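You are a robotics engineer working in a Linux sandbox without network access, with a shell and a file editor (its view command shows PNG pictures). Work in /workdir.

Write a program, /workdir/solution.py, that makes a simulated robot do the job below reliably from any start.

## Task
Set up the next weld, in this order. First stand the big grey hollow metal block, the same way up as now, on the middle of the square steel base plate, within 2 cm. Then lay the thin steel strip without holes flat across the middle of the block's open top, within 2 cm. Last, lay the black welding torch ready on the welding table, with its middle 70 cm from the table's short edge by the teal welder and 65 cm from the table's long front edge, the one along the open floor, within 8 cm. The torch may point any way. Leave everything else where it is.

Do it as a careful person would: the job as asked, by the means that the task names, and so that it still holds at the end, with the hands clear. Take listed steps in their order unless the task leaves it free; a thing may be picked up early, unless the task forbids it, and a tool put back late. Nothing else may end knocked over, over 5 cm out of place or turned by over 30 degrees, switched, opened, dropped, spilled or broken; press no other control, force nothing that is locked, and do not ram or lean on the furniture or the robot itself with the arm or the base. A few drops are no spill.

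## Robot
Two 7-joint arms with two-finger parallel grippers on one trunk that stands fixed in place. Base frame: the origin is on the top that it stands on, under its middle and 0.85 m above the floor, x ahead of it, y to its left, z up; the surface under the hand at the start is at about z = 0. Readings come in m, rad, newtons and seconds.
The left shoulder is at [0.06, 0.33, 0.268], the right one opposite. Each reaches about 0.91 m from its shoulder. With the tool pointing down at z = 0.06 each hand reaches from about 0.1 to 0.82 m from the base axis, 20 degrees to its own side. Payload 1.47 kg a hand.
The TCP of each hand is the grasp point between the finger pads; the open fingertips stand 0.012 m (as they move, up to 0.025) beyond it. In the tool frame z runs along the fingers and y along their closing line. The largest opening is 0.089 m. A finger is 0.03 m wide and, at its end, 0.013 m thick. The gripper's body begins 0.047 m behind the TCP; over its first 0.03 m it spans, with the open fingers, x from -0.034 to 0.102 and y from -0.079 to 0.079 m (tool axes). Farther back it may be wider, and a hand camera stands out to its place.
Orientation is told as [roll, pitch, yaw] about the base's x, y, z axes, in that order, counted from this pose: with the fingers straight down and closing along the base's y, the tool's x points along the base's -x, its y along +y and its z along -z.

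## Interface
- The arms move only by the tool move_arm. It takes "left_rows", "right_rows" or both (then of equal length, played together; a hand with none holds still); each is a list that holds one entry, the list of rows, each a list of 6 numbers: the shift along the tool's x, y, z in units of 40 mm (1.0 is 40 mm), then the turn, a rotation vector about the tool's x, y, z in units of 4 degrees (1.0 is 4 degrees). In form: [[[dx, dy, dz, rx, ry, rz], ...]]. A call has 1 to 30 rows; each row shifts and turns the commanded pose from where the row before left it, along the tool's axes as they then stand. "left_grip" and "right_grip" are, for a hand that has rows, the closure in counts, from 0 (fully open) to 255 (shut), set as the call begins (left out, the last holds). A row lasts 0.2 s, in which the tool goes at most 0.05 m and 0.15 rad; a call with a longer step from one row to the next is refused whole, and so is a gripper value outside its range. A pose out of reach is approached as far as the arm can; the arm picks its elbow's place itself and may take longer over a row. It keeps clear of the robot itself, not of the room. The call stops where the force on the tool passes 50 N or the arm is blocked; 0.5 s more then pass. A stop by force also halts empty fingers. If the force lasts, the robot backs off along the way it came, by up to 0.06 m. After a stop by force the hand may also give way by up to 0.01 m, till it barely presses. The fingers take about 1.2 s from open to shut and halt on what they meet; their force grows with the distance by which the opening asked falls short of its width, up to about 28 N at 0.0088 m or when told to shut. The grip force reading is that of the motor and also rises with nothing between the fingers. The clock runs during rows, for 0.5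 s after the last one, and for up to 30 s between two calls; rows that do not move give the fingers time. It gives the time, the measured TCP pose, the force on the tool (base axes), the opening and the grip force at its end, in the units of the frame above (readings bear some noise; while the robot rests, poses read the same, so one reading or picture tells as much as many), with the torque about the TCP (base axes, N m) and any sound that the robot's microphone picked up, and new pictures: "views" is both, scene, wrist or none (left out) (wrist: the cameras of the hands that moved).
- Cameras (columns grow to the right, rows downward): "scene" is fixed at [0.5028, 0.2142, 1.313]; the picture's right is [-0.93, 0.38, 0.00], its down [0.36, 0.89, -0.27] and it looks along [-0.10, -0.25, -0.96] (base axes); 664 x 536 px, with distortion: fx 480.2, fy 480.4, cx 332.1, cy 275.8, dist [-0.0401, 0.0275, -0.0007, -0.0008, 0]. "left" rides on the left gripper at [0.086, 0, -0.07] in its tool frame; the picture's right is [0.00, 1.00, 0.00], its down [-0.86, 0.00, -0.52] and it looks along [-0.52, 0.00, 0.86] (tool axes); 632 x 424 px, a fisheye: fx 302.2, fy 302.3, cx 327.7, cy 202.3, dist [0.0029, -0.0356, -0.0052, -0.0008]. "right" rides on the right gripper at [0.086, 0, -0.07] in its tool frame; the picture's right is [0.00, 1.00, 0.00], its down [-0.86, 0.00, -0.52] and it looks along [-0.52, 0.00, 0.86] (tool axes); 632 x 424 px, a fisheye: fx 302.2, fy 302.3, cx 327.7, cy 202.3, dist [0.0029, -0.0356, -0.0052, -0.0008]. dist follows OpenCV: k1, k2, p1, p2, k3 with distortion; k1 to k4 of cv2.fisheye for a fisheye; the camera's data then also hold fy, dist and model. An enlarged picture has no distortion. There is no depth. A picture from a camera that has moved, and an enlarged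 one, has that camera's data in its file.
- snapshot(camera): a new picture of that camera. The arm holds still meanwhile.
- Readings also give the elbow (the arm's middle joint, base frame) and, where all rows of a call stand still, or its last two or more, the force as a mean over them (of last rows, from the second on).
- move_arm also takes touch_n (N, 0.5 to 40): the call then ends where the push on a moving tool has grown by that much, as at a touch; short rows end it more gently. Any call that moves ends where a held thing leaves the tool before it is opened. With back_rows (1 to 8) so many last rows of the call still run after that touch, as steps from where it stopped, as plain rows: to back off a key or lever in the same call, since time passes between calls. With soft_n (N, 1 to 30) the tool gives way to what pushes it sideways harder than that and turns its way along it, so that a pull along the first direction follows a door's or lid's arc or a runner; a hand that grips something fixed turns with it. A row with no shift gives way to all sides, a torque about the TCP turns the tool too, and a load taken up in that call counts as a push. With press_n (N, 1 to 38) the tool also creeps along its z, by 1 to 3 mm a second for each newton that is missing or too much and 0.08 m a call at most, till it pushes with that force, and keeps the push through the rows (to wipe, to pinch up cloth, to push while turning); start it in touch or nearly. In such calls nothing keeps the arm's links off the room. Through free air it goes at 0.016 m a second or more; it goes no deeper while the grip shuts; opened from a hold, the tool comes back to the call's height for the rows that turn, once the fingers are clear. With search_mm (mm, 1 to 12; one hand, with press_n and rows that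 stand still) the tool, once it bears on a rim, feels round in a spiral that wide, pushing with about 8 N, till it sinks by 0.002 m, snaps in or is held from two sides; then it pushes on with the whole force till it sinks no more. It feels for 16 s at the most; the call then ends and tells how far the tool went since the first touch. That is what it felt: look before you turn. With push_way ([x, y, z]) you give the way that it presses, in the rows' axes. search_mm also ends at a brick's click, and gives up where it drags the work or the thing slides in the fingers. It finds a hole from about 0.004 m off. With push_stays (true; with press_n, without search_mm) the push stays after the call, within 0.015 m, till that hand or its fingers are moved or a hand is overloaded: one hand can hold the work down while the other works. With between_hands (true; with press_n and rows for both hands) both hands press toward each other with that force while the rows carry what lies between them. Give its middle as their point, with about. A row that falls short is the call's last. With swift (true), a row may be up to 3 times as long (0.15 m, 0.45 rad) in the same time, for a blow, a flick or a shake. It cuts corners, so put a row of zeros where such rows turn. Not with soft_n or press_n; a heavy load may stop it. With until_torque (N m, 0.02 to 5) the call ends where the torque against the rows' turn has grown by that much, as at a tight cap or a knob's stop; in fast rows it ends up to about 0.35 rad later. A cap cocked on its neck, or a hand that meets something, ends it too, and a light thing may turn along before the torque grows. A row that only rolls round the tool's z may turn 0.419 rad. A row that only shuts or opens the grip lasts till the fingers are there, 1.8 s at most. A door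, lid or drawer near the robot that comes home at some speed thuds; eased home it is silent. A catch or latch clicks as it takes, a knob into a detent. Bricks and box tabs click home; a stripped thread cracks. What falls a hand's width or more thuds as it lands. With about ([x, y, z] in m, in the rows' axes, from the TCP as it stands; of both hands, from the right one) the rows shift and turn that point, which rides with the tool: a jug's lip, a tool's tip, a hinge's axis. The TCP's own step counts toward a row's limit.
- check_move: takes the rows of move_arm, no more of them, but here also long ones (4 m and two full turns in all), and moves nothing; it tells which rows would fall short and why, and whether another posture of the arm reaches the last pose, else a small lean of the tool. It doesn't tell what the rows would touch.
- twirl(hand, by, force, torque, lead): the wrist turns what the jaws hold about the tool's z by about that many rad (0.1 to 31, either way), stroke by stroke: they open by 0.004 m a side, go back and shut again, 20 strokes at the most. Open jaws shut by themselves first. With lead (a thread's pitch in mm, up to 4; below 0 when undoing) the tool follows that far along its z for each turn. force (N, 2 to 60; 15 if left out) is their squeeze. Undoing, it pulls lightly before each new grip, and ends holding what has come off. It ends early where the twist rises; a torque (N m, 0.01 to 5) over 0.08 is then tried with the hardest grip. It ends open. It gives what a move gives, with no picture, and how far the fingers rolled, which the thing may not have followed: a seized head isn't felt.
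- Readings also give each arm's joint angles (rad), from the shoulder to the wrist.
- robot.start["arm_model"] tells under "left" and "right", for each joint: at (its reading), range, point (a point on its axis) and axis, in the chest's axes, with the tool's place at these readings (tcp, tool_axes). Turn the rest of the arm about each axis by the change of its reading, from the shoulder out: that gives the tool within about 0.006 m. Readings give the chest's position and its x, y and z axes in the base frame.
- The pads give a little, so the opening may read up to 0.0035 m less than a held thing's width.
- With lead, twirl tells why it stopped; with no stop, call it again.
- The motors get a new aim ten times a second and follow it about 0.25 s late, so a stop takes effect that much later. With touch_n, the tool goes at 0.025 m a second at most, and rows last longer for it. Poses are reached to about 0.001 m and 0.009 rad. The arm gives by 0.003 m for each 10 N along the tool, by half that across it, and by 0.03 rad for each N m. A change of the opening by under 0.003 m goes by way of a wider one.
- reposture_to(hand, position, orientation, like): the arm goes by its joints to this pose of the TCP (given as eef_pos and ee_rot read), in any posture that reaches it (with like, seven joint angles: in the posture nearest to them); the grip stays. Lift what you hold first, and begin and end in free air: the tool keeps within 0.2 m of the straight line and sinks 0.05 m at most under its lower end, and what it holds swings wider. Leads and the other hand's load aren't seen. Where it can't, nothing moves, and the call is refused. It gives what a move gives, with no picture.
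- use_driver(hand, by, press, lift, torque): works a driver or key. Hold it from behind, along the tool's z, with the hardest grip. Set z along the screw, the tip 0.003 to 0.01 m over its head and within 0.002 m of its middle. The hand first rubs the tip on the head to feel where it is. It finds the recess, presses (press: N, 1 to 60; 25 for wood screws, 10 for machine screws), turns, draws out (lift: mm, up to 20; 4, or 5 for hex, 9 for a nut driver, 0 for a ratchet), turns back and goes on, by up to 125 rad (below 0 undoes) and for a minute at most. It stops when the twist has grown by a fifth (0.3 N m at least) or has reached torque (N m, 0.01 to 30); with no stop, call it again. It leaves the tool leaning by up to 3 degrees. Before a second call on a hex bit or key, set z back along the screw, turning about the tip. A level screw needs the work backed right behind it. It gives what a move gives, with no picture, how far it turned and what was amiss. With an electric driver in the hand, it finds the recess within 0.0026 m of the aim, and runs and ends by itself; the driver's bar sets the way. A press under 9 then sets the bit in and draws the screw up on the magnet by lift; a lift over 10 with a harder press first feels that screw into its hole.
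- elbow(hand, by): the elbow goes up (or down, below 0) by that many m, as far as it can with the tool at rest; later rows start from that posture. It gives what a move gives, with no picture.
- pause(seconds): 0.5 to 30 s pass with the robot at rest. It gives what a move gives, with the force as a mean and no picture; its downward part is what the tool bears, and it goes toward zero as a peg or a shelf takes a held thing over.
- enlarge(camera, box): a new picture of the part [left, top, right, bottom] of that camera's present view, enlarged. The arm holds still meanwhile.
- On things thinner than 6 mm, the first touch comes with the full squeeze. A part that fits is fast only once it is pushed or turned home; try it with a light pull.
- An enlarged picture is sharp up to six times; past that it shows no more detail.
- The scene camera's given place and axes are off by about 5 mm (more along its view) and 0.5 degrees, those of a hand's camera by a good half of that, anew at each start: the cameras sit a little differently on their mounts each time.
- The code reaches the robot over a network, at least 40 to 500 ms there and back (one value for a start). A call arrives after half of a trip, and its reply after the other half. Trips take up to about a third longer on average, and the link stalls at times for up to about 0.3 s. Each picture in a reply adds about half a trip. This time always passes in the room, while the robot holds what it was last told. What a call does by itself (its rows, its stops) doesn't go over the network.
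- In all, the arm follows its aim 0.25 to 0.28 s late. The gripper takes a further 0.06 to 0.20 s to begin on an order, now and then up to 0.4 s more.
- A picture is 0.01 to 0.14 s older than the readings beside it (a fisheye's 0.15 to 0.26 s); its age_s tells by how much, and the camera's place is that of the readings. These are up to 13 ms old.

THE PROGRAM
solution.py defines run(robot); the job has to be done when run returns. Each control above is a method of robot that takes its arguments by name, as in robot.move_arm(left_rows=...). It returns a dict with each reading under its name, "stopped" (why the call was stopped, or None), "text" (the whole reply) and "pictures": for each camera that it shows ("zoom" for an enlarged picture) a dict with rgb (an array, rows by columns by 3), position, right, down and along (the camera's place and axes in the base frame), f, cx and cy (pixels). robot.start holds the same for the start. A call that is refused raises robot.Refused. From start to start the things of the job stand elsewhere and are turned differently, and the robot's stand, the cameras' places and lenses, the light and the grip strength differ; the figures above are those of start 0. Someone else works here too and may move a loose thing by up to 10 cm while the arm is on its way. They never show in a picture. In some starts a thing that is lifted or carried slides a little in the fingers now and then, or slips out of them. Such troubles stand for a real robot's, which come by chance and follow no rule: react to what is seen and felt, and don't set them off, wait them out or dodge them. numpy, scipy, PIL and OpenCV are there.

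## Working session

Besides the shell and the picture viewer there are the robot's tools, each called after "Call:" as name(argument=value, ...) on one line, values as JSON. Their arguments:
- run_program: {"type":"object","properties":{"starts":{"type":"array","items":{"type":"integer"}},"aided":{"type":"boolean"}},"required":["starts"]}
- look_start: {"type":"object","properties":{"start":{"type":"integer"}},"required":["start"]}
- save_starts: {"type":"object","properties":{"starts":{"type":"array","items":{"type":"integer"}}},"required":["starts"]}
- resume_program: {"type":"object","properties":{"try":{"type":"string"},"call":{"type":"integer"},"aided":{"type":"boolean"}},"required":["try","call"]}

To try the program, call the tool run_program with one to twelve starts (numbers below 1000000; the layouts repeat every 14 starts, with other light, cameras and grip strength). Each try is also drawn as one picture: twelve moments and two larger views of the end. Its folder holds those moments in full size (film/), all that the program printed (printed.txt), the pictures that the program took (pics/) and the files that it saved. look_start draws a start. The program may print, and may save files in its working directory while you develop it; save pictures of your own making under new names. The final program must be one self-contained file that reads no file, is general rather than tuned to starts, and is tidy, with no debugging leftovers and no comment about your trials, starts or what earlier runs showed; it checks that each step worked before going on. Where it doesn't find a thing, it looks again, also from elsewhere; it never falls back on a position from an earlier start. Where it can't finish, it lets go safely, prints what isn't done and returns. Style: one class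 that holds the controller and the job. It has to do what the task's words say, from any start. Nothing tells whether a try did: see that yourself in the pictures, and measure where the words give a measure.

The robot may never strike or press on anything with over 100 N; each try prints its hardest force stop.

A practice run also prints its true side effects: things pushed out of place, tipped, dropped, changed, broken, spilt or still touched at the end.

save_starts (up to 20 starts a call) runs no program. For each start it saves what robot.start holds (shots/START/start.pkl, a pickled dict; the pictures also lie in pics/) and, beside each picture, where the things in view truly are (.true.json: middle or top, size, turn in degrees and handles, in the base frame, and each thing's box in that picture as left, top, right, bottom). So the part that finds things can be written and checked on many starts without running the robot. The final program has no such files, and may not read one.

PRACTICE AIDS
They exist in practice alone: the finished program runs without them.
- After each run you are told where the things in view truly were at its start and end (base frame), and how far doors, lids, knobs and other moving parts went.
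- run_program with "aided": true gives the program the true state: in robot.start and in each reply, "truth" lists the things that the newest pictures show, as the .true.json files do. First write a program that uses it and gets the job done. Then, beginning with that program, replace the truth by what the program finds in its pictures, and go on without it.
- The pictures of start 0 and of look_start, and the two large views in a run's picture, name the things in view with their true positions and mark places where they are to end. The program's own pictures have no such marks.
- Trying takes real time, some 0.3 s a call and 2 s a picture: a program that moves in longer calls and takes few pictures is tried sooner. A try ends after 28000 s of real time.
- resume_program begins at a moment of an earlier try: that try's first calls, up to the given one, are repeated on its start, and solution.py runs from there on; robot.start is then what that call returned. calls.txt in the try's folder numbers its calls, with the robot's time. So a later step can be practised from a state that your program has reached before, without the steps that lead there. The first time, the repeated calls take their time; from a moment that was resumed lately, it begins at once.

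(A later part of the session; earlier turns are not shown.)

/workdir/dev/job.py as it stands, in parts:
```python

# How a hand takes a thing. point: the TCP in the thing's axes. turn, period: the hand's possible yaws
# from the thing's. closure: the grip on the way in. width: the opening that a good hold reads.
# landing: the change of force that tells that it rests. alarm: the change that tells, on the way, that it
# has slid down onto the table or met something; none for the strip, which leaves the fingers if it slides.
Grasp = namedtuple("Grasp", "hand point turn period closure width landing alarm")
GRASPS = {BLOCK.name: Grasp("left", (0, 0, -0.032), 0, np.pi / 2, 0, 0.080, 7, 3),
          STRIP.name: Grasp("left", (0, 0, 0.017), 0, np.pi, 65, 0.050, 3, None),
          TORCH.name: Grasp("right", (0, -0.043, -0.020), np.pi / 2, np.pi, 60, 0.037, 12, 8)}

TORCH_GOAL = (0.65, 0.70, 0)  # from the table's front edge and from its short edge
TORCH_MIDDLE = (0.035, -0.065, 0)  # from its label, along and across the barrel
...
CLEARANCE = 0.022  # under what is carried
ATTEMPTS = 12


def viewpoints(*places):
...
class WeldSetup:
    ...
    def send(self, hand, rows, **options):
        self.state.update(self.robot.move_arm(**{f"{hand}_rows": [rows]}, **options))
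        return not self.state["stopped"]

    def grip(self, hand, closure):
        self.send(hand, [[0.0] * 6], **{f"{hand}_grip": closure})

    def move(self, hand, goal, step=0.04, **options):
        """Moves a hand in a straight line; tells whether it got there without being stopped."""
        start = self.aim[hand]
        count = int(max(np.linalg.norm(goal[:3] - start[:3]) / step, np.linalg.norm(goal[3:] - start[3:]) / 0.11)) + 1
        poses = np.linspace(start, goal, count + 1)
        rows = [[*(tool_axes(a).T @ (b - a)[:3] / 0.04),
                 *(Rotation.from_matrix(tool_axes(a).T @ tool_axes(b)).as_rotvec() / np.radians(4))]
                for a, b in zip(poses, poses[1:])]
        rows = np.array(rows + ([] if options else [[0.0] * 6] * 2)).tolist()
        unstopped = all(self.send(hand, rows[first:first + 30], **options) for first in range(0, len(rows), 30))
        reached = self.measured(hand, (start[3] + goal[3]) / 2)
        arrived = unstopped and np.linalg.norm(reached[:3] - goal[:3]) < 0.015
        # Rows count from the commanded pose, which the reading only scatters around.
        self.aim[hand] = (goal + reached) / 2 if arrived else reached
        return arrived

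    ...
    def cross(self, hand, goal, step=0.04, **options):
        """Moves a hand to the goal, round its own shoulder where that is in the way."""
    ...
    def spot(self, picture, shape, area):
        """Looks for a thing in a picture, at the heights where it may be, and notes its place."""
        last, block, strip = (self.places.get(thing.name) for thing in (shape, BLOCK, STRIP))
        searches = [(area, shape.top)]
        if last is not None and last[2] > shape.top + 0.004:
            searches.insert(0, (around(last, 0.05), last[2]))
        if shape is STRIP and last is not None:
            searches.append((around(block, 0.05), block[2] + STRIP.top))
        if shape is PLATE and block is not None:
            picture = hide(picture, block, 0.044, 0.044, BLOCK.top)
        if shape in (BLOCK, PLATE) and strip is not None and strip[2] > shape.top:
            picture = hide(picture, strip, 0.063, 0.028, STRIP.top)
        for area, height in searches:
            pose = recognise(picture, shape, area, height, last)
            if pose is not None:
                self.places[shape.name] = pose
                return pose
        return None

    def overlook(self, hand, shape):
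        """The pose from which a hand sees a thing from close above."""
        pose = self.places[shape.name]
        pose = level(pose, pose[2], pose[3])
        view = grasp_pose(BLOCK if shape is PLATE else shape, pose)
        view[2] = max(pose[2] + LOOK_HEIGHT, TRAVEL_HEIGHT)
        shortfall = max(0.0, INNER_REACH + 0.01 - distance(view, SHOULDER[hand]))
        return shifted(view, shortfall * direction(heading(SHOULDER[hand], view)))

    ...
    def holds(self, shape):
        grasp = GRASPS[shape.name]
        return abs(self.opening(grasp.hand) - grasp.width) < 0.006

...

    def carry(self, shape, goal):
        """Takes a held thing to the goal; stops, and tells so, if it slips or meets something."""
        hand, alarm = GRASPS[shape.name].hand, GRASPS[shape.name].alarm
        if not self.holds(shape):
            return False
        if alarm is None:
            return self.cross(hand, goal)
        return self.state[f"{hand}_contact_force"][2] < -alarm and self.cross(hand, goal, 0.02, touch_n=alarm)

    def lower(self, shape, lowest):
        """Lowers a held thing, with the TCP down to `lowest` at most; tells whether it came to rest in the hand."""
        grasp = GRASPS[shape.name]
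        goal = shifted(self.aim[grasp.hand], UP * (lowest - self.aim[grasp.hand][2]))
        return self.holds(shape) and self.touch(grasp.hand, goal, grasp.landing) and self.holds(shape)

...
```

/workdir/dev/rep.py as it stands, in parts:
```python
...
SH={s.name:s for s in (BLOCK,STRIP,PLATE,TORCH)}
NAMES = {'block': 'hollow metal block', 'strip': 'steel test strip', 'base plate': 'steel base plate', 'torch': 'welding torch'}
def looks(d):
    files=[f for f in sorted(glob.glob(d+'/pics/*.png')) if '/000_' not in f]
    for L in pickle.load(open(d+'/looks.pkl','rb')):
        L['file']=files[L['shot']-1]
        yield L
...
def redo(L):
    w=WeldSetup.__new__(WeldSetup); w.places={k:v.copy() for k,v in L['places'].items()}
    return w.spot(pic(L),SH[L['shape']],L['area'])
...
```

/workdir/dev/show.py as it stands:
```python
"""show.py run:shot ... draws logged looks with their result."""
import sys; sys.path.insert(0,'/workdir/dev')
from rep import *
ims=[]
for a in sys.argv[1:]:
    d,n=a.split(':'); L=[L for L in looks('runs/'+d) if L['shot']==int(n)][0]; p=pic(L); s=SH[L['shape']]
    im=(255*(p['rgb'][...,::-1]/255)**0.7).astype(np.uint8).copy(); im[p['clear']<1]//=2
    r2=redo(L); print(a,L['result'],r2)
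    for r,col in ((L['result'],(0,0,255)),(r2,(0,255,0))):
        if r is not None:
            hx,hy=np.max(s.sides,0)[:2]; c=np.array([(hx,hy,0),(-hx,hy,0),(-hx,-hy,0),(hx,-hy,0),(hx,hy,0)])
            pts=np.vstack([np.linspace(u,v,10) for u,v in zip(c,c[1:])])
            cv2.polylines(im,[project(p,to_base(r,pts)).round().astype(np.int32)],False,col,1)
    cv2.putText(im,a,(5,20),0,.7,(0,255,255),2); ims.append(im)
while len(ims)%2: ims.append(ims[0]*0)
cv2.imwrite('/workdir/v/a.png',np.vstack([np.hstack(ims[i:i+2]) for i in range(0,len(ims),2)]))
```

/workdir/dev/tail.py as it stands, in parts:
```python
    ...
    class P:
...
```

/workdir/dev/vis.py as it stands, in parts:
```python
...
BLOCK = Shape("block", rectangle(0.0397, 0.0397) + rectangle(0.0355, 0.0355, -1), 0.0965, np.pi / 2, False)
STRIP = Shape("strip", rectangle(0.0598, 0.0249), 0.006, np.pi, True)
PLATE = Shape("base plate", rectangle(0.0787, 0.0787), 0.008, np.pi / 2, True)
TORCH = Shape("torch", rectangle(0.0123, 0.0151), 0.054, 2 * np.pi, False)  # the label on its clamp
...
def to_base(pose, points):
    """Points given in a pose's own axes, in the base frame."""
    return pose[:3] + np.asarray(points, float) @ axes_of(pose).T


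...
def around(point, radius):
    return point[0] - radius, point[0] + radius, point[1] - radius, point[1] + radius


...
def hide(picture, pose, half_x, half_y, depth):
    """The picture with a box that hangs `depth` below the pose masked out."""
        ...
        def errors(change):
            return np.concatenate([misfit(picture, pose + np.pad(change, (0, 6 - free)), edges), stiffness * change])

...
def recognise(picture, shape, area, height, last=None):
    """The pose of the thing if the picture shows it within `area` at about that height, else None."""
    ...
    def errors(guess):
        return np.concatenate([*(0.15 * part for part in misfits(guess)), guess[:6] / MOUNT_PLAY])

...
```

View /workdir/v/a.png

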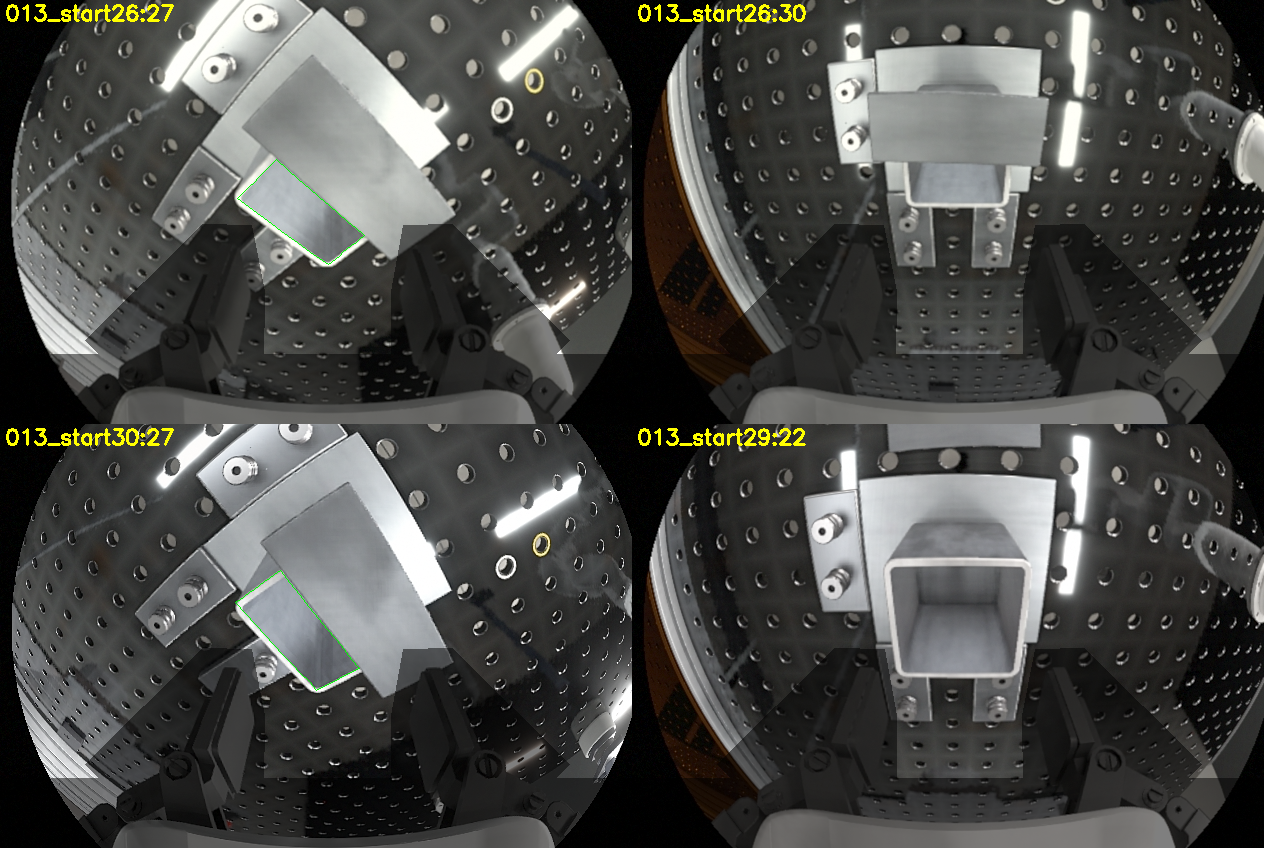

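```bash
cd /workdir/dev; python - <<'EOF'
j=open('job.py').read()
def sub(a,b,new):
    global j
    i=j.index(a); k=j.index(b,i); j=j[:i]+new+j[k:]
def rep(a,b):
    global j
    assert a in j, a
    j=j.replace(a,b)
sub("# How a hand takes","TORCH_GOAL =",'''# How a hand takes a thing. point: the TCP in the thing's axes. turn, period: the hand's possible yaws
# from the thing's. closure: the grip on the way in. width, weight: the opening and the load that a good
# hold reads. landing: the change of force that tells that it rests. pace: the options for carrying it;
# the block would topple if it slid down and were dragged on, so any change of force ends its carry.
Grasp = namedtuple("Grasp", "hand point turn period closure width weight landing pace")
GRASPS = {BLOCK.name: Grasp("left", (0, 0, -0.032), 0, np.pi / 2, 0, 0.080, 8.5, 7, {"step": 0.02, "touch_n": 3}),
          STRIP.name: Grasp("left", (0, 0, 0.017), 0, np.pi, 65, 0.050, 2.3, 3, {"step": 0.04}),
          TORCH.name: Grasp("right", (0, -0.043, -0.020), np.pi / 2, np.pi, 60, 0.037, 14, 12, {"step": 0.02})}

''')
sub("    def carry(","    def lower(",'''    def carry(self, shape, goal):
        """Takes a thing that hangs in the hand to the goal; tells whether it got there."""
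        grasp = GRASPS[shape.name]
        hangs = self.holds(shape) and self.state[f"{grasp.hand}_contact_force"][2] < -grasp.weight / 4
        return hangs and self.cross(grasp.hand, goal, **grasp.pace)

''')
rep('''        rows = np.array(rows + ([] if options else [[0.0] * 6] * 2)).tolist()
''','''        rows = np.array([STILL] * 4 * ("press_n" in options) + rows + [STILL] * 2 * (not options)).tolist()
''')
rep('self.send(hand, [[0.0] * 6], ','self.send(hand, [STILL], ')
rep("ATTEMPTS = 12\n","ATTEMPTS = 12\nSTILL = [0.0] * 6  # a row that gives the arm, the fingers or a push time to settle\n")
sub("        searches = [(area, shape.top)]","    def overlook(",'''        searches = []
        if shape is STRIP and last is not None:
            searches.append((picture, around(block, 0.05), block[2] + STRIP.top))
        if shape in (STRIP, PLATE) and block is not None:
            picture = hide(picture, block, 0.044, 0.044, BLOCK.top)
        if shape in (BLOCK, PLATE) and strip is not None and strip[2] > shape.top:
            picture = hide(picture, strip, 0.063, 0.028, STRIP.top)
        if last is not None and 0.004 < last[2] - shape.top < 0.05:
            searches.append((picture, around(last, 0.05), last[2]))
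        for picture, area, height in searches + [(picture, area, shape.top)]:
            pose = recognise(picture, shape, area, height, last)
            if pose is not None:
                self.places[shape.name] = pose
                return pose
        return None

''')
open('job.py','w').write(j)
EOF
cat > redo.py <<'EOF'
"""Re-runs every logged look with the present code and lists changes and errors."""
import sys; sys.path.insert(0,'/workdir/dev')
from rep import *
from multiprocessing import Pool
cv2.setNumThreads(1)
def one(L):
    s=SH[L['shape']]; t=L['truth'].get(NAMES[s.name]); r=redo(L)
    def err(r):
        if r is None: return None
        c=to_base(r,{'block':(0,0,-0.048),'strip':(0,0,-0.003),'base plate':(0,0,-0.004),'torch':(0.0307,-0.0907,-0.027)}[s.name])
        return round(float(np.linalg.norm(c-t['centre'])*1000))
    return L['file'][5:].split('/')[0],L['shot'],s.name,err(L['result']),err(r),t['centre'],t['tilt']
if __name__=='__main__':
    only=sys.argv[1]
    Ls=[L for d in sys.argv[2:] for L in looks(d) if only=='all' or L['shape'] in only]
    with Pool() as P: R=P.map(one,Ls,4)
    print(len(R),'looks')
    for r in R:
        if (r[3] is None)!=(r[4] is None) or (r[4] or 0)>18: print(*r)
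EOF
cd /workdir; time python dev/redo.py strip runs/012_start2[34] runs/013_*
```

```text
127 looks
012_start23 34 strip None 2 [0.452, 0.346, 0.009] 170
012_start23 36 strip None 2 [0.452, 0.346, 0.009] 170
012_start23 38 strip None 2 [0.452, 0.346, 0.009] 170
013_start26 27 strip 135 95 [0.544, 0.316, 0.108] 0
013_start27 21 strip 2 135 [0.541, 0.243, 0.009] 173
013_start29 22 strip None 119 [0.539, 0.215, 0.003] 180
013_start31 22 strip 1 96 [0.545, 0.24, 0.007] 170
013_start32 23 strip 2 None [0.546, 0.275, 0.011] 0
real	1m57.249s
user	3m42.090s
sys	0m3.293s
```

```bash
cd /workdir; python dev/show.py 013_start26:27 013_start27:21 013_start29:22 013_start32:23
```

```text
013_start26:27 [ 0.5068  0.4066  0.0188  3.0785  0.1134 -0.1286] [ 0.5783  0.3233  0.0229  1.5412  0.2412 -0.1429]
013_start27:21 [ 0.5404  0.2438  0.0106  2.7294 -0.0462 -0.0992] [ 0.5339  0.3185  0.1229 -0.069  -0.2024  0.1812]
013_start29:22 None [0.4913 0.3236 0.017  1.5601 0.     0.    ]
013_start32:23 [0.5445 0.2735 0.0129 0.0131 0.     0.    ] None
```

View /workdir/v/a.png

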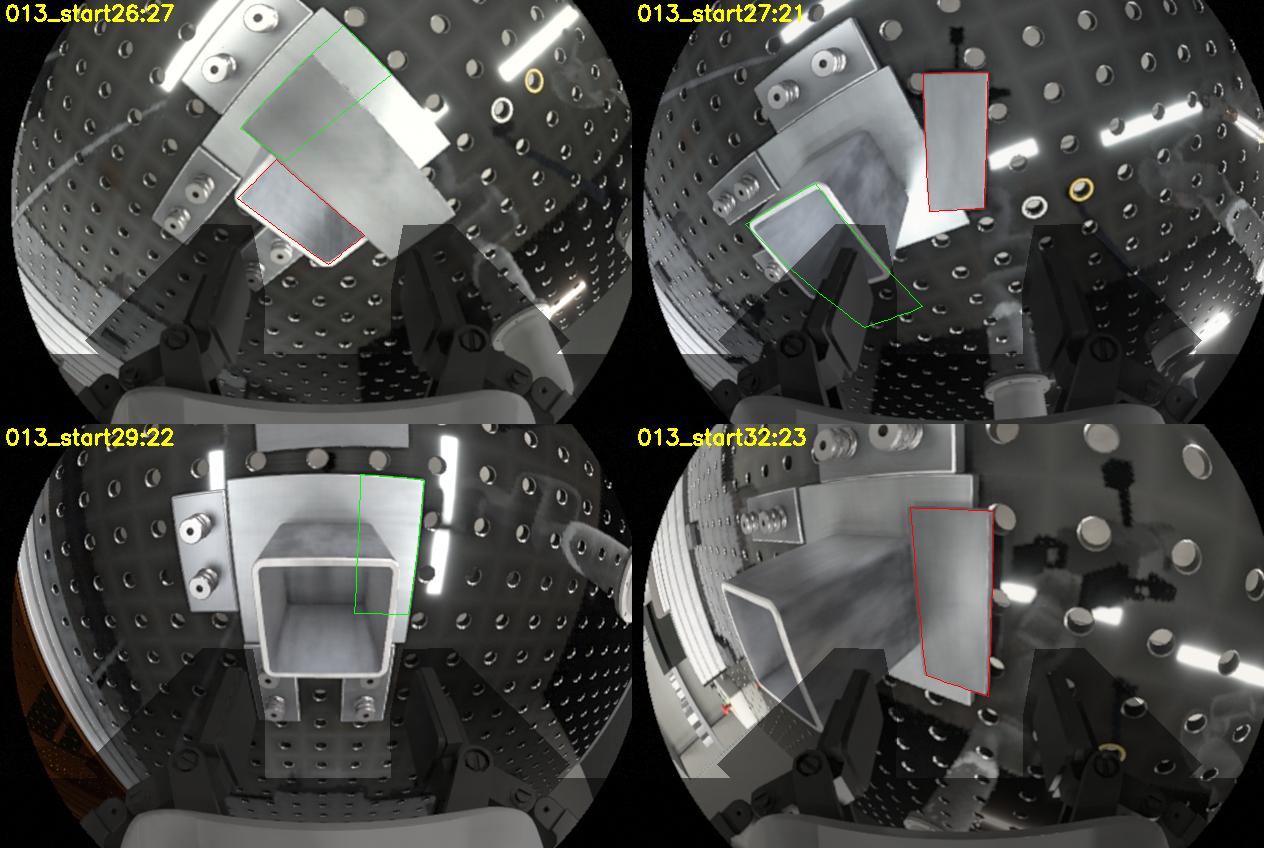

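```bash
cd /workdir; ls; wc dev/*.py; cat dev/vis.py
```

```text
dev
pics
runs
shots
solution.py
start0
v
    29    102   1874 dev/a.py
    36    116   1894 dev/base.py
    23     86   1145 dev/bench.py
     8     79    702 dev/bench2.py
    32     77   1614 dev/cam.py
    45    101   2380 dev/collect.py
    21    151   1688 dev/ev.py
    24    116   1042 dev/extra_drop.py
   456   2505  22450 dev/job.py
   429   2211  20362 dev/job_v1.py
    15     41    665 dev/mont.py
    19     83    913 dev/redo.py
    30    128   1852 dev/rep.py
    16     62    955 dev/show.py
    13     91   1057 dev/summ.py
    21     69    985 dev/t1.py
    39    140   2299 dev/t2.py
    35    109   2207 dev/t3.py
     9     34    466 dev/t4.py
    12     37    848 dev/t5.py
    14     54    776 dev/t6.py
    62    431   3579 dev/tail.py
   312   2055  16079 dev/vis.py
   203   1312  10218 dev/vis_old.py
   294   1947  15283 dev/vis_v1.py
  2197  12137 113333 total
"""Sets up the next weld: block on the base plate, strip across the block, torch ready on the table.

Poses are arrays of x, y, z, yaw, pitch, roll in the base frame. A thing's pose is that of the
middle of its top face; a hand's pose is that of its TCP, with zero angles for fingers straight down.
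"""

from collections import namedtuple

import cv2
import numpy as np
from scipy import ndimage
from scipy.optimize import least_squares
from scipy.spatial.transform import Rotation

UP = np.array([0.0, 0.0, 1.0])


def rectangle(half_x, half_y, outward=1):
    """A rectangle's sides, each as middle, direction from bright to dark, and half length."""
    return [side for way in (1, -1) for side in ((way * half_x, 0, way * outward, 0, half_y),
                                                 (0, way * half_y, 0, way * outward, half_x))]


# What a thing looks like from above. top: its height when it lies on the table. period: the turn that
# leaves its look unchanged. plain: it is a blank sheet, which may look darker than its surroundings.
Shape = namedtuple("Shape", "name sides top period plain")
BLOCK = Shape("block", rectangle(0.0397, 0.0397) + rectangle(0.0355, 0.0355, -1), 0.0965, np.pi / 2, False)
STRIP = Shape("strip", rectangle(0.0598, 0.0249), 0.006, np.pi, True)
PLATE = Shape("base plate", rectangle(0.0787, 0.0787), 0.008, np.pi / 2, True)
TORCH = Shape("torch", rectangle(0.0123, 0.0151), 0.054, 2 * np.pi, False)  # the label on its clamp
CORNER = Shape("table corner", [(0, 0.11, 1, 0, 0.11), (0.19, 0, 0, 1, 0.19)], 0.0, 2 * np.pi, False)

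Fit = namedtuple("Fit", "pose support visible")

CORNER_AREA = (-0.35, 0.15, -1.05, -0.45)  # x0, x1, y0, y1
MOUNT_PLAY = np.array([0.004, 0.004, 0.008, 0.005, 0.005, 0.005])  # how far a camera may sit off, m and rad


def axes_of(pose):
    return Rotation.from_euler("ZYX", pose[3:]).as_matrix()


def to_base(pose, points):
    """Points given in a pose's own axes, in the base frame."""
    return pose[:3] + np.asarray(points, float) @ axes_of(pose).T


def level(point, height, yaw):
    return np.array([point[0], point[1], height, yaw, 0.0, 0.0])


def nearest_turn(angle, period, wish):
    """The angle plus whole periods that comes nearest to `wish`."""
    return wish + (angle - wish + period / 2) % period - period / 2


def distance(a, b):
    return float(np.hypot(a[0] - b[0], a[1] - b[1]))


def around(point, radius):
    return point[0] - radius, point[0] + radius, point[1] - radius, point[1] + radius


def level_grid(area, height, step):
    """Points of the level rectangle area = (x0, x1, y0, y1), as rows along x and columns along y."""
    x, y = np.meshgrid(np.arange(area[0], area[1], step), np.arange(area[2], area[3], step), indexing="ij")
    return np.stack([x, y, np.full_like(x, height)], -1)


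def fingertip(opening):
    """How far the fingertips stand beyond the TCP."""
    return float(np.interp(opening, [0.033, 0.047, 0.054, 0.065, 0.0745, 0.089],
                           [0.0248, 0.0234, 0.0224, 0.0200, 0.0174, 0.0124]))


def project(picture, points):
    """Pixels of points in a hand's fisheye picture; far outside it for points out of sight."""
    x, y, z = np.moveaxis((points - picture["position"]) @ picture["axes"].T, -1, 0)
    radius = np.hypot(x, y) + 1e-12
    angle = np.arctan2(radius, z)
    scale = angle * np.polyval([*picture["dist"][::-1], 1], angle ** 2) / radius
    pixels = np.stack([picture["f"] * x * scale + picture["cx"], picture["fy"] * y * scale + picture["cy"]], -1)
    return np.where((angle < 1.05)[..., None], pixels, -1000.0)


def sample(image, pixels):
    pixels = pixels.astype(np.float32)
    return cv2.remap(image, pixels[..., 0], pixels[..., 1], cv2.INTER_LINEAR)


def remount(picture, mount):
    """The picture with its camera shifted and turned by `mount`, in the camera's own axes."""
    axes = picture["axes"]
    return dict(picture, position=picture["position"] + axes.T @ mount[:3],
                axes=Rotation.from_rotvec(mount[3:]).as_matrix() @ axes)


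def prepare(raw, opening):
    """Adds to a hand's picture its axes, its grey values and a mask of what the gripper leaves in sight."""
    picture = dict(raw, position=np.array(raw["position"], float),
                   axes=np.array([raw["right"], raw["down"], raw["along"]], float))
    picture["grey"] = cv2.GaussianBlur(raw["rgb"].astype(np.float32).mean(2), (0, 0), 0.7)
    picture["clear"] = clear = np.ones(picture["grey"].shape, np.float32)
    in_tool = dict(picture, position=np.array([0.086, 0, -0.07]),
                   axes=np.array([[0, 1, 0], [-0.856, 0, -0.517], [-0.517, 0, 0.856]]))
    tip = fingertip(opening) + 0.004
    for side in (-1, 1):
        finger = [(x, side * (opening / 2 + y), z) for x in (-0.019, 0.019)
                  for y, z in ((-0.004, tip), (0.017, tip), (-0.012, -0.045), (0.04, -0.04))]
        cv2.fillConvexPoly(clear, cv2.convexHull(project(in_tool, np.array(finger)).astype(np.int32)), 0)
    clear[int(project(in_tool, np.array([0.034, 0, -0.04]))[1]):] = 0
    return picture


def hide(picture, pose, half_x, half_y, depth):
    """The picture with a box that hangs `depth` below the pose masked out."""
    corners = [(x, y, z) for x in (-half_x, half_x) for y in (-half_y, half_y) for z in (0, -depth)]
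    pixels = project(picture, to_base(pose, corners)).astype(np.int32)
    pixels, clear = pixels[pixels[:, 0] > -1000], picture["clear"].copy()
    if len(pixels):
        cv2.fillConvexPoly(clear, cv2.convexHull(pixels), 0)
    return dict(picture, clear=clear)


def trace_edges(picture, shape, pose, reach):
    """Looks within `reach` pixels of points along the shape's sides for their edge.

    Gives the points, the pixels found and the edges' normals there, and the share of sides in sight."""
    sides = np.repeat(np.array(shape.sides, float), 15, 0)
    middles, normals = (np.pad(part, ((0, 0), (0, 1))) for part in (sides[:, :2], sides[:, 2:4]))
    tangents = np.cross(UP, normals)
    points = middles + tangents * sides[:, 4:] * np.resize(np.linspace(-0.8, 0.8, 15), (len(sides), 1))
    pixels, across, along = (project(picture, to_base(pose, points + 1e-3 * way)) for way in (0, normals, tangents))
    normal = (along - pixels)[:, ::-1] * (1, -1)
    normal *= np.sign(np.sum(normal * (across - pixels), 1))[:, None]
    normal /= np.linalg.norm(normal, axis=1)[:, None] + 1e-9
    offsets = np.arange(-reach - 1, reach + 1.01, 0.25)
    line = pixels[:, None] + offsets[:, None] * normal[:, None]
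    grey = np.mean([sample(picture["grey"], line + k * normal[:, None, ::-1] * (1, -1)) for k in (-1, 0, 1)], 0)
    drop = grey[:, :-8] - grey[:, 8:]
    if shape.plain:
        drop = np.maximum(drop, -0.7 * drop)
    contrast = drop / (grey[:, :-8] + grey[:, 8:] + 30)
    offsets = offsets[4:-4]
    peak = (drop == ndimage.maximum_filter1d(drop, 5, axis=1)) & (contrast > 0.015)
    peak[:, [0, -1]] = False
    merit = np.where(peak, np.minimum(contrast, 0.15) * (1 - 0.5 * (offsets / reach) ** 2), 0)
    visible = sample(picture["clear"], pixels[None])[0] > 0.99
    found = visible & (merit.max(1) > 0)
    pixels = pixels + offsets[merit.argmax(1)][:, None] * normal
    return (points[found], pixels[found], normal[found]), visible.mean()


def misfit(picture, pose, edges):
    """Distances in pixels between traced edges and where the pose puts them."""
    points, pixels, normals = edges
    return np.sum((project(picture, to_base(pose, points)) - pixels) * normals, 1)


def fit_shape(picture, shape, pose, may_tilt=False, reach=0.004):
    """Draws a pose onto the shape's edges; the support is the share of visible sides that then agree."""
    pose = np.array(pose, float)
    stiffness = np.array([10, 10, 60, 1, 6, 6][:6 if may_tilt else 4])
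    free = len(stiffness)
    pixels = max(3.0, reach * picture["f"] / np.linalg.norm(pose[:3] - picture["position"]))
    for span in (pixels, max(3.0, pixels / 2), 3.0):
        edges, _ = trace_edges(picture, shape, pose, span)

        def errors(change):
            return np.concatenate([misfit(picture, pose + np.pad(change, (0, 6 - free)), edges), stiffness * change])

        pose[:free] += least_squares(errors, np.zeros(free), loss="cauchy", f_scale=span / 4,
                                     x_scale=1 / stiffness, max_nfev=15).x
    edges, visible = trace_edges(picture, shape, pose, 3.0)
    agreeing = np.sum(np.abs(misfit(picture, pose, edges)) < 1.5)
    return Fit(pose, agreeing / max(1.0, 15 * len(shape.sides) * visible), visible)


def roughness(picture, shape, pose):
    """The share of a sheet's inside that holds edges, as of holes or pins."""
    half_x, half_y = np.max(shape.sides, 0)[:2] - 0.006
    pixels = project(picture, to_base(pose, level_grid((-half_x, half_x, -half_y, half_y), 0, 0.002)))
    grey = np.log(sample(picture["grey"], pixels) + 20)
    clear = cv2.erode(sample(picture["clear"], pixels), np.ones((3, 3))) > 0.99
    return np.sum((np.hypot(*np.gradient(grey)) > 0.08) & clear) / max(1, clear.sum())


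def shape_guesses(picture, shape, area, height, yaws):
    """The level poses within `area` at which the picture best shows the shape's sides, with their scores."""
    sides = np.array(shape.sides, float)
    step = max(0.002, sides[:, 4].max() / 40)
    margin = np.max(np.hypot(sides[:, 0], sides[:, 1]) + sides[:, 4]) + 3 * step
    grid = level_grid(np.add(area, [-margin, margin, -margin, margin]), height, step)
    pixels = project(picture, grid)
    clear = cv2.erode(sample(picture["clear"], pixels), np.ones((5, 5))) > 0.99
    slopes = np.array(np.gradient(cv2.GaussianBlur(np.log(sample(picture["grey"], pixels) + 20), (0, 0), 0.8)))
    strength = np.hypot(*slopes) * clear
    layers = np.dstack([*(slopes * clear / (strength + 0.05)), np.minimum(strength / 0.1, 1)]).astype(np.float32)
    size = int(np.hypot(*strength.shape))
    best, best_yaw = np.full(strength.shape, -1.0, np.float32), np.zeros(strength.shape)
    for yaw in yaws:
        turn = axes_of(level((0, 0), 0, yaw))[:2, :2]
        warp = np.c_[turn.T, np.array(strength.shape[::-1]) / 2 - turn.T @ (size / 2, size / 2)]
        turned = cv2.warpAffine(layers, warp, (size, size), flags=cv2.INTER_LINEAR | cv2.WARP_INVERSE_MAP)
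        responses = []
        for x, y, normal_x, normal_y, half in sides:
            drop = turned[..., :2] @ (turn @ (-normal_x, -normal_y)).astype(np.float32)
            if shape.plain:
                drop = np.maximum(drop, -0.7 * drop)
            length = int(1.8 * half / step) | 1
            window, slack = ((length, 1), (2, 1)) if normal_x else ((1, length), (1, 2))
            response = cv2.dilate(cv2.blur(drop, window), np.ones(slack))
            responses.append(np.roll(response, (-round(x / step), -round(y / step)), (0, 1)))
        score = 0.75 * np.mean(responses, 0) + 0.25 * np.min(responses, 0)
        if shape.plain:
            score -= cv2.blur(turned[..., 2], [int((2 * half - 0.014) / step) | 1 for half in sides.max(0)[1::-1]])
        score = cv2.warpAffine(score, warp, strength.shape[::-1])
        best_yaw[score > best] = yaw
        best = np.maximum(best, score)
    inside = np.all((grid[..., :2] >= area[::2]) & (grid[..., :2] <= area[1::2]), -1)
    peaks = map(tuple, np.argwhere((best == ndimage.maximum_filter(best, 9)) & inside))
    return [(level(grid[peak], height, best_yaw[peak]), best[peak])
            for peak in sorted(peaks, key=lambda peak: -best[peak])[:3]]


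def colours(picture, points):
    """Masks of the red, the brass and the teal among a grid of points."""
    red, green, blue = np.moveaxis(sample(picture["rgb"], project(picture, points)).astype(float), -1, 0)
    return ((red > 90) & (red > 1.5 * green) & (red > 1.5 * blue),
            (red > 70) & (green > 0.6 * red) & (green < red) & (blue < 0.65 * green),
            (green > 35) & (red < 0.65 * green) & (np.abs(blue - green) < 0.3 * green))


def torch_guesses(picture, area):
    """Poses of the torch's label, which lies between a red trigger and a brass nut 12 cm apart."""
    grid = level_grid(np.add(area, [-0.1, 0.1, -0.1, 0.1]), 0.048, 0.002)
    spots = []
    for mask, smallest in zip(colours(picture, grid), (15, 40)):
        labels, count = ndimage.label(ndimage.binary_closing(mask, iterations=3))
        spots.append([grid[labels == n].mean(0) for n in range(1, count + 1)
                      if smallest < np.sum(labels == n) < 800])
    return [level(trigger + 0.72 * (nut - trigger), TORCH.top, np.arctan2(*(nut - trigger)[1::-1]))
            for trigger in spots[0] for nut in spots[1] if 0.10 < np.linalg.norm(nut - trigger) < 0.14]


def settle(picture, shape, guess, last):
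    """The best fit near a level guess. Things that may lie aslant are also tried tilted, and as last seen."""
    if shape not in (BLOCK, STRIP):
        return fit_shape(picture, shape, guess)
    starts = [guess + (0, 0, 0, 0, *tilt) for tilt in ((0.15, 0), (-0.15, 0), (0, 0.15), (0, -0.15))]
    if last is not None and distance(last, guess) < 0.02:
        starts.insert(0, last)
    best = fit_shape(picture, shape, guess, may_tilt=True)
    for start in starts:
        if 0.55 < best.support < 0.95:
            best = max(best, fit_shape(picture, shape, start, may_tilt=True), key=lambda fit: fit.support)
    if np.hypot(*best.pose[4:]) < np.radians(4):
        return best._replace(pose=fit_shape(picture, shape, level(best.pose, *best.pose[2:4])).pose)
    return best


def recognise(picture, shape, area, height, last=None):
    """The pose of the thing if the picture shows it within `area` at about that height, else None."""
    if shape is TORCH:
        hints = torch_guesses(picture, area) + ([] if last is None else [last])
        searches = [(around(hint, 0.018), hint[3] + np.radians(np.arange(-16, 17, 4))) for hint in hints]
    else:
        searches = [(area, np.arange(0, shape.period, np.radians(4)))]
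    for area, yaws in searches:
        for guess, score in shape_guesses(picture, shape, area, height, yaws):
            pose, support, visible = settle(picture, shape, guess, last)
            if visible < 0.5 or support < 0.82 or score < visible * max(0.2, 1.15 - support):
                continue
            if np.linalg.norm(pose[:3] - guess[:3]) > 0.03 or shape.plain and roughness(picture, shape, pose) > 0.06:
                continue
            if shape is TORCH:
                sight = pose[:3] - picture["position"]
                pose[:3] += sight * (shape.top - pose[2]) / sight[2]
            return pose
    return None


def recognise_corner(picture):
    """The table's corner by the teal welder, with x away from its front edge and y away from its short edge."""
    without_holes = cv2.morphologyEx(picture["grey"], cv2.MORPH_OPEN, np.ones((19, 19)))
    picture = dict(picture, grey=without_holes)
    for guess, score in shape_guesses(picture, CORNER, CORNER_AREA, 0, np.radians(np.arange(-24, 25, 4))):
        pose, support, visible = fit_shape(picture, CORNER, guess, reach=0.015)
        _, _, teal = colours(picture, to_base(pose, level_grid((0, 1, -0.6, 0), 0, 0.01)))
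        if score > 0.3 and support > 0.8 and visible > 0.5 and teal.mean() > 0.015:
            return pose
    return None


def fit_mount(shape, sightings):
    """The shift and turn of a camera on its mount that best reconcile its sightings of one thing at rest.

    Also gives the mean misfit of the worst sighting, in pixels."""
    traces = [(picture, trace_edges(picture, shape, fit_shape(picture, shape, pose).pose, 3.0)[0])
              for picture, pose in sightings]
    last = sightings[-1][1]

    def misfits(guess):
        pose = level(last[:2] + guess[6:8], shape.top, last[3] + guess[8])
        return [misfit(remount(picture, guess[:6]), pose, edges) for picture, edges in traces]

    def errors(guess):
        return np.concatenate([*(0.15 * part for part in misfits(guess)), guess[:6] / MOUNT_PLAY])

    best = least_squares(errors, np.zeros(9), x_scale=0.003).x
    return best[:6], max(np.abs(part).mean() for part in misfits(best))
```

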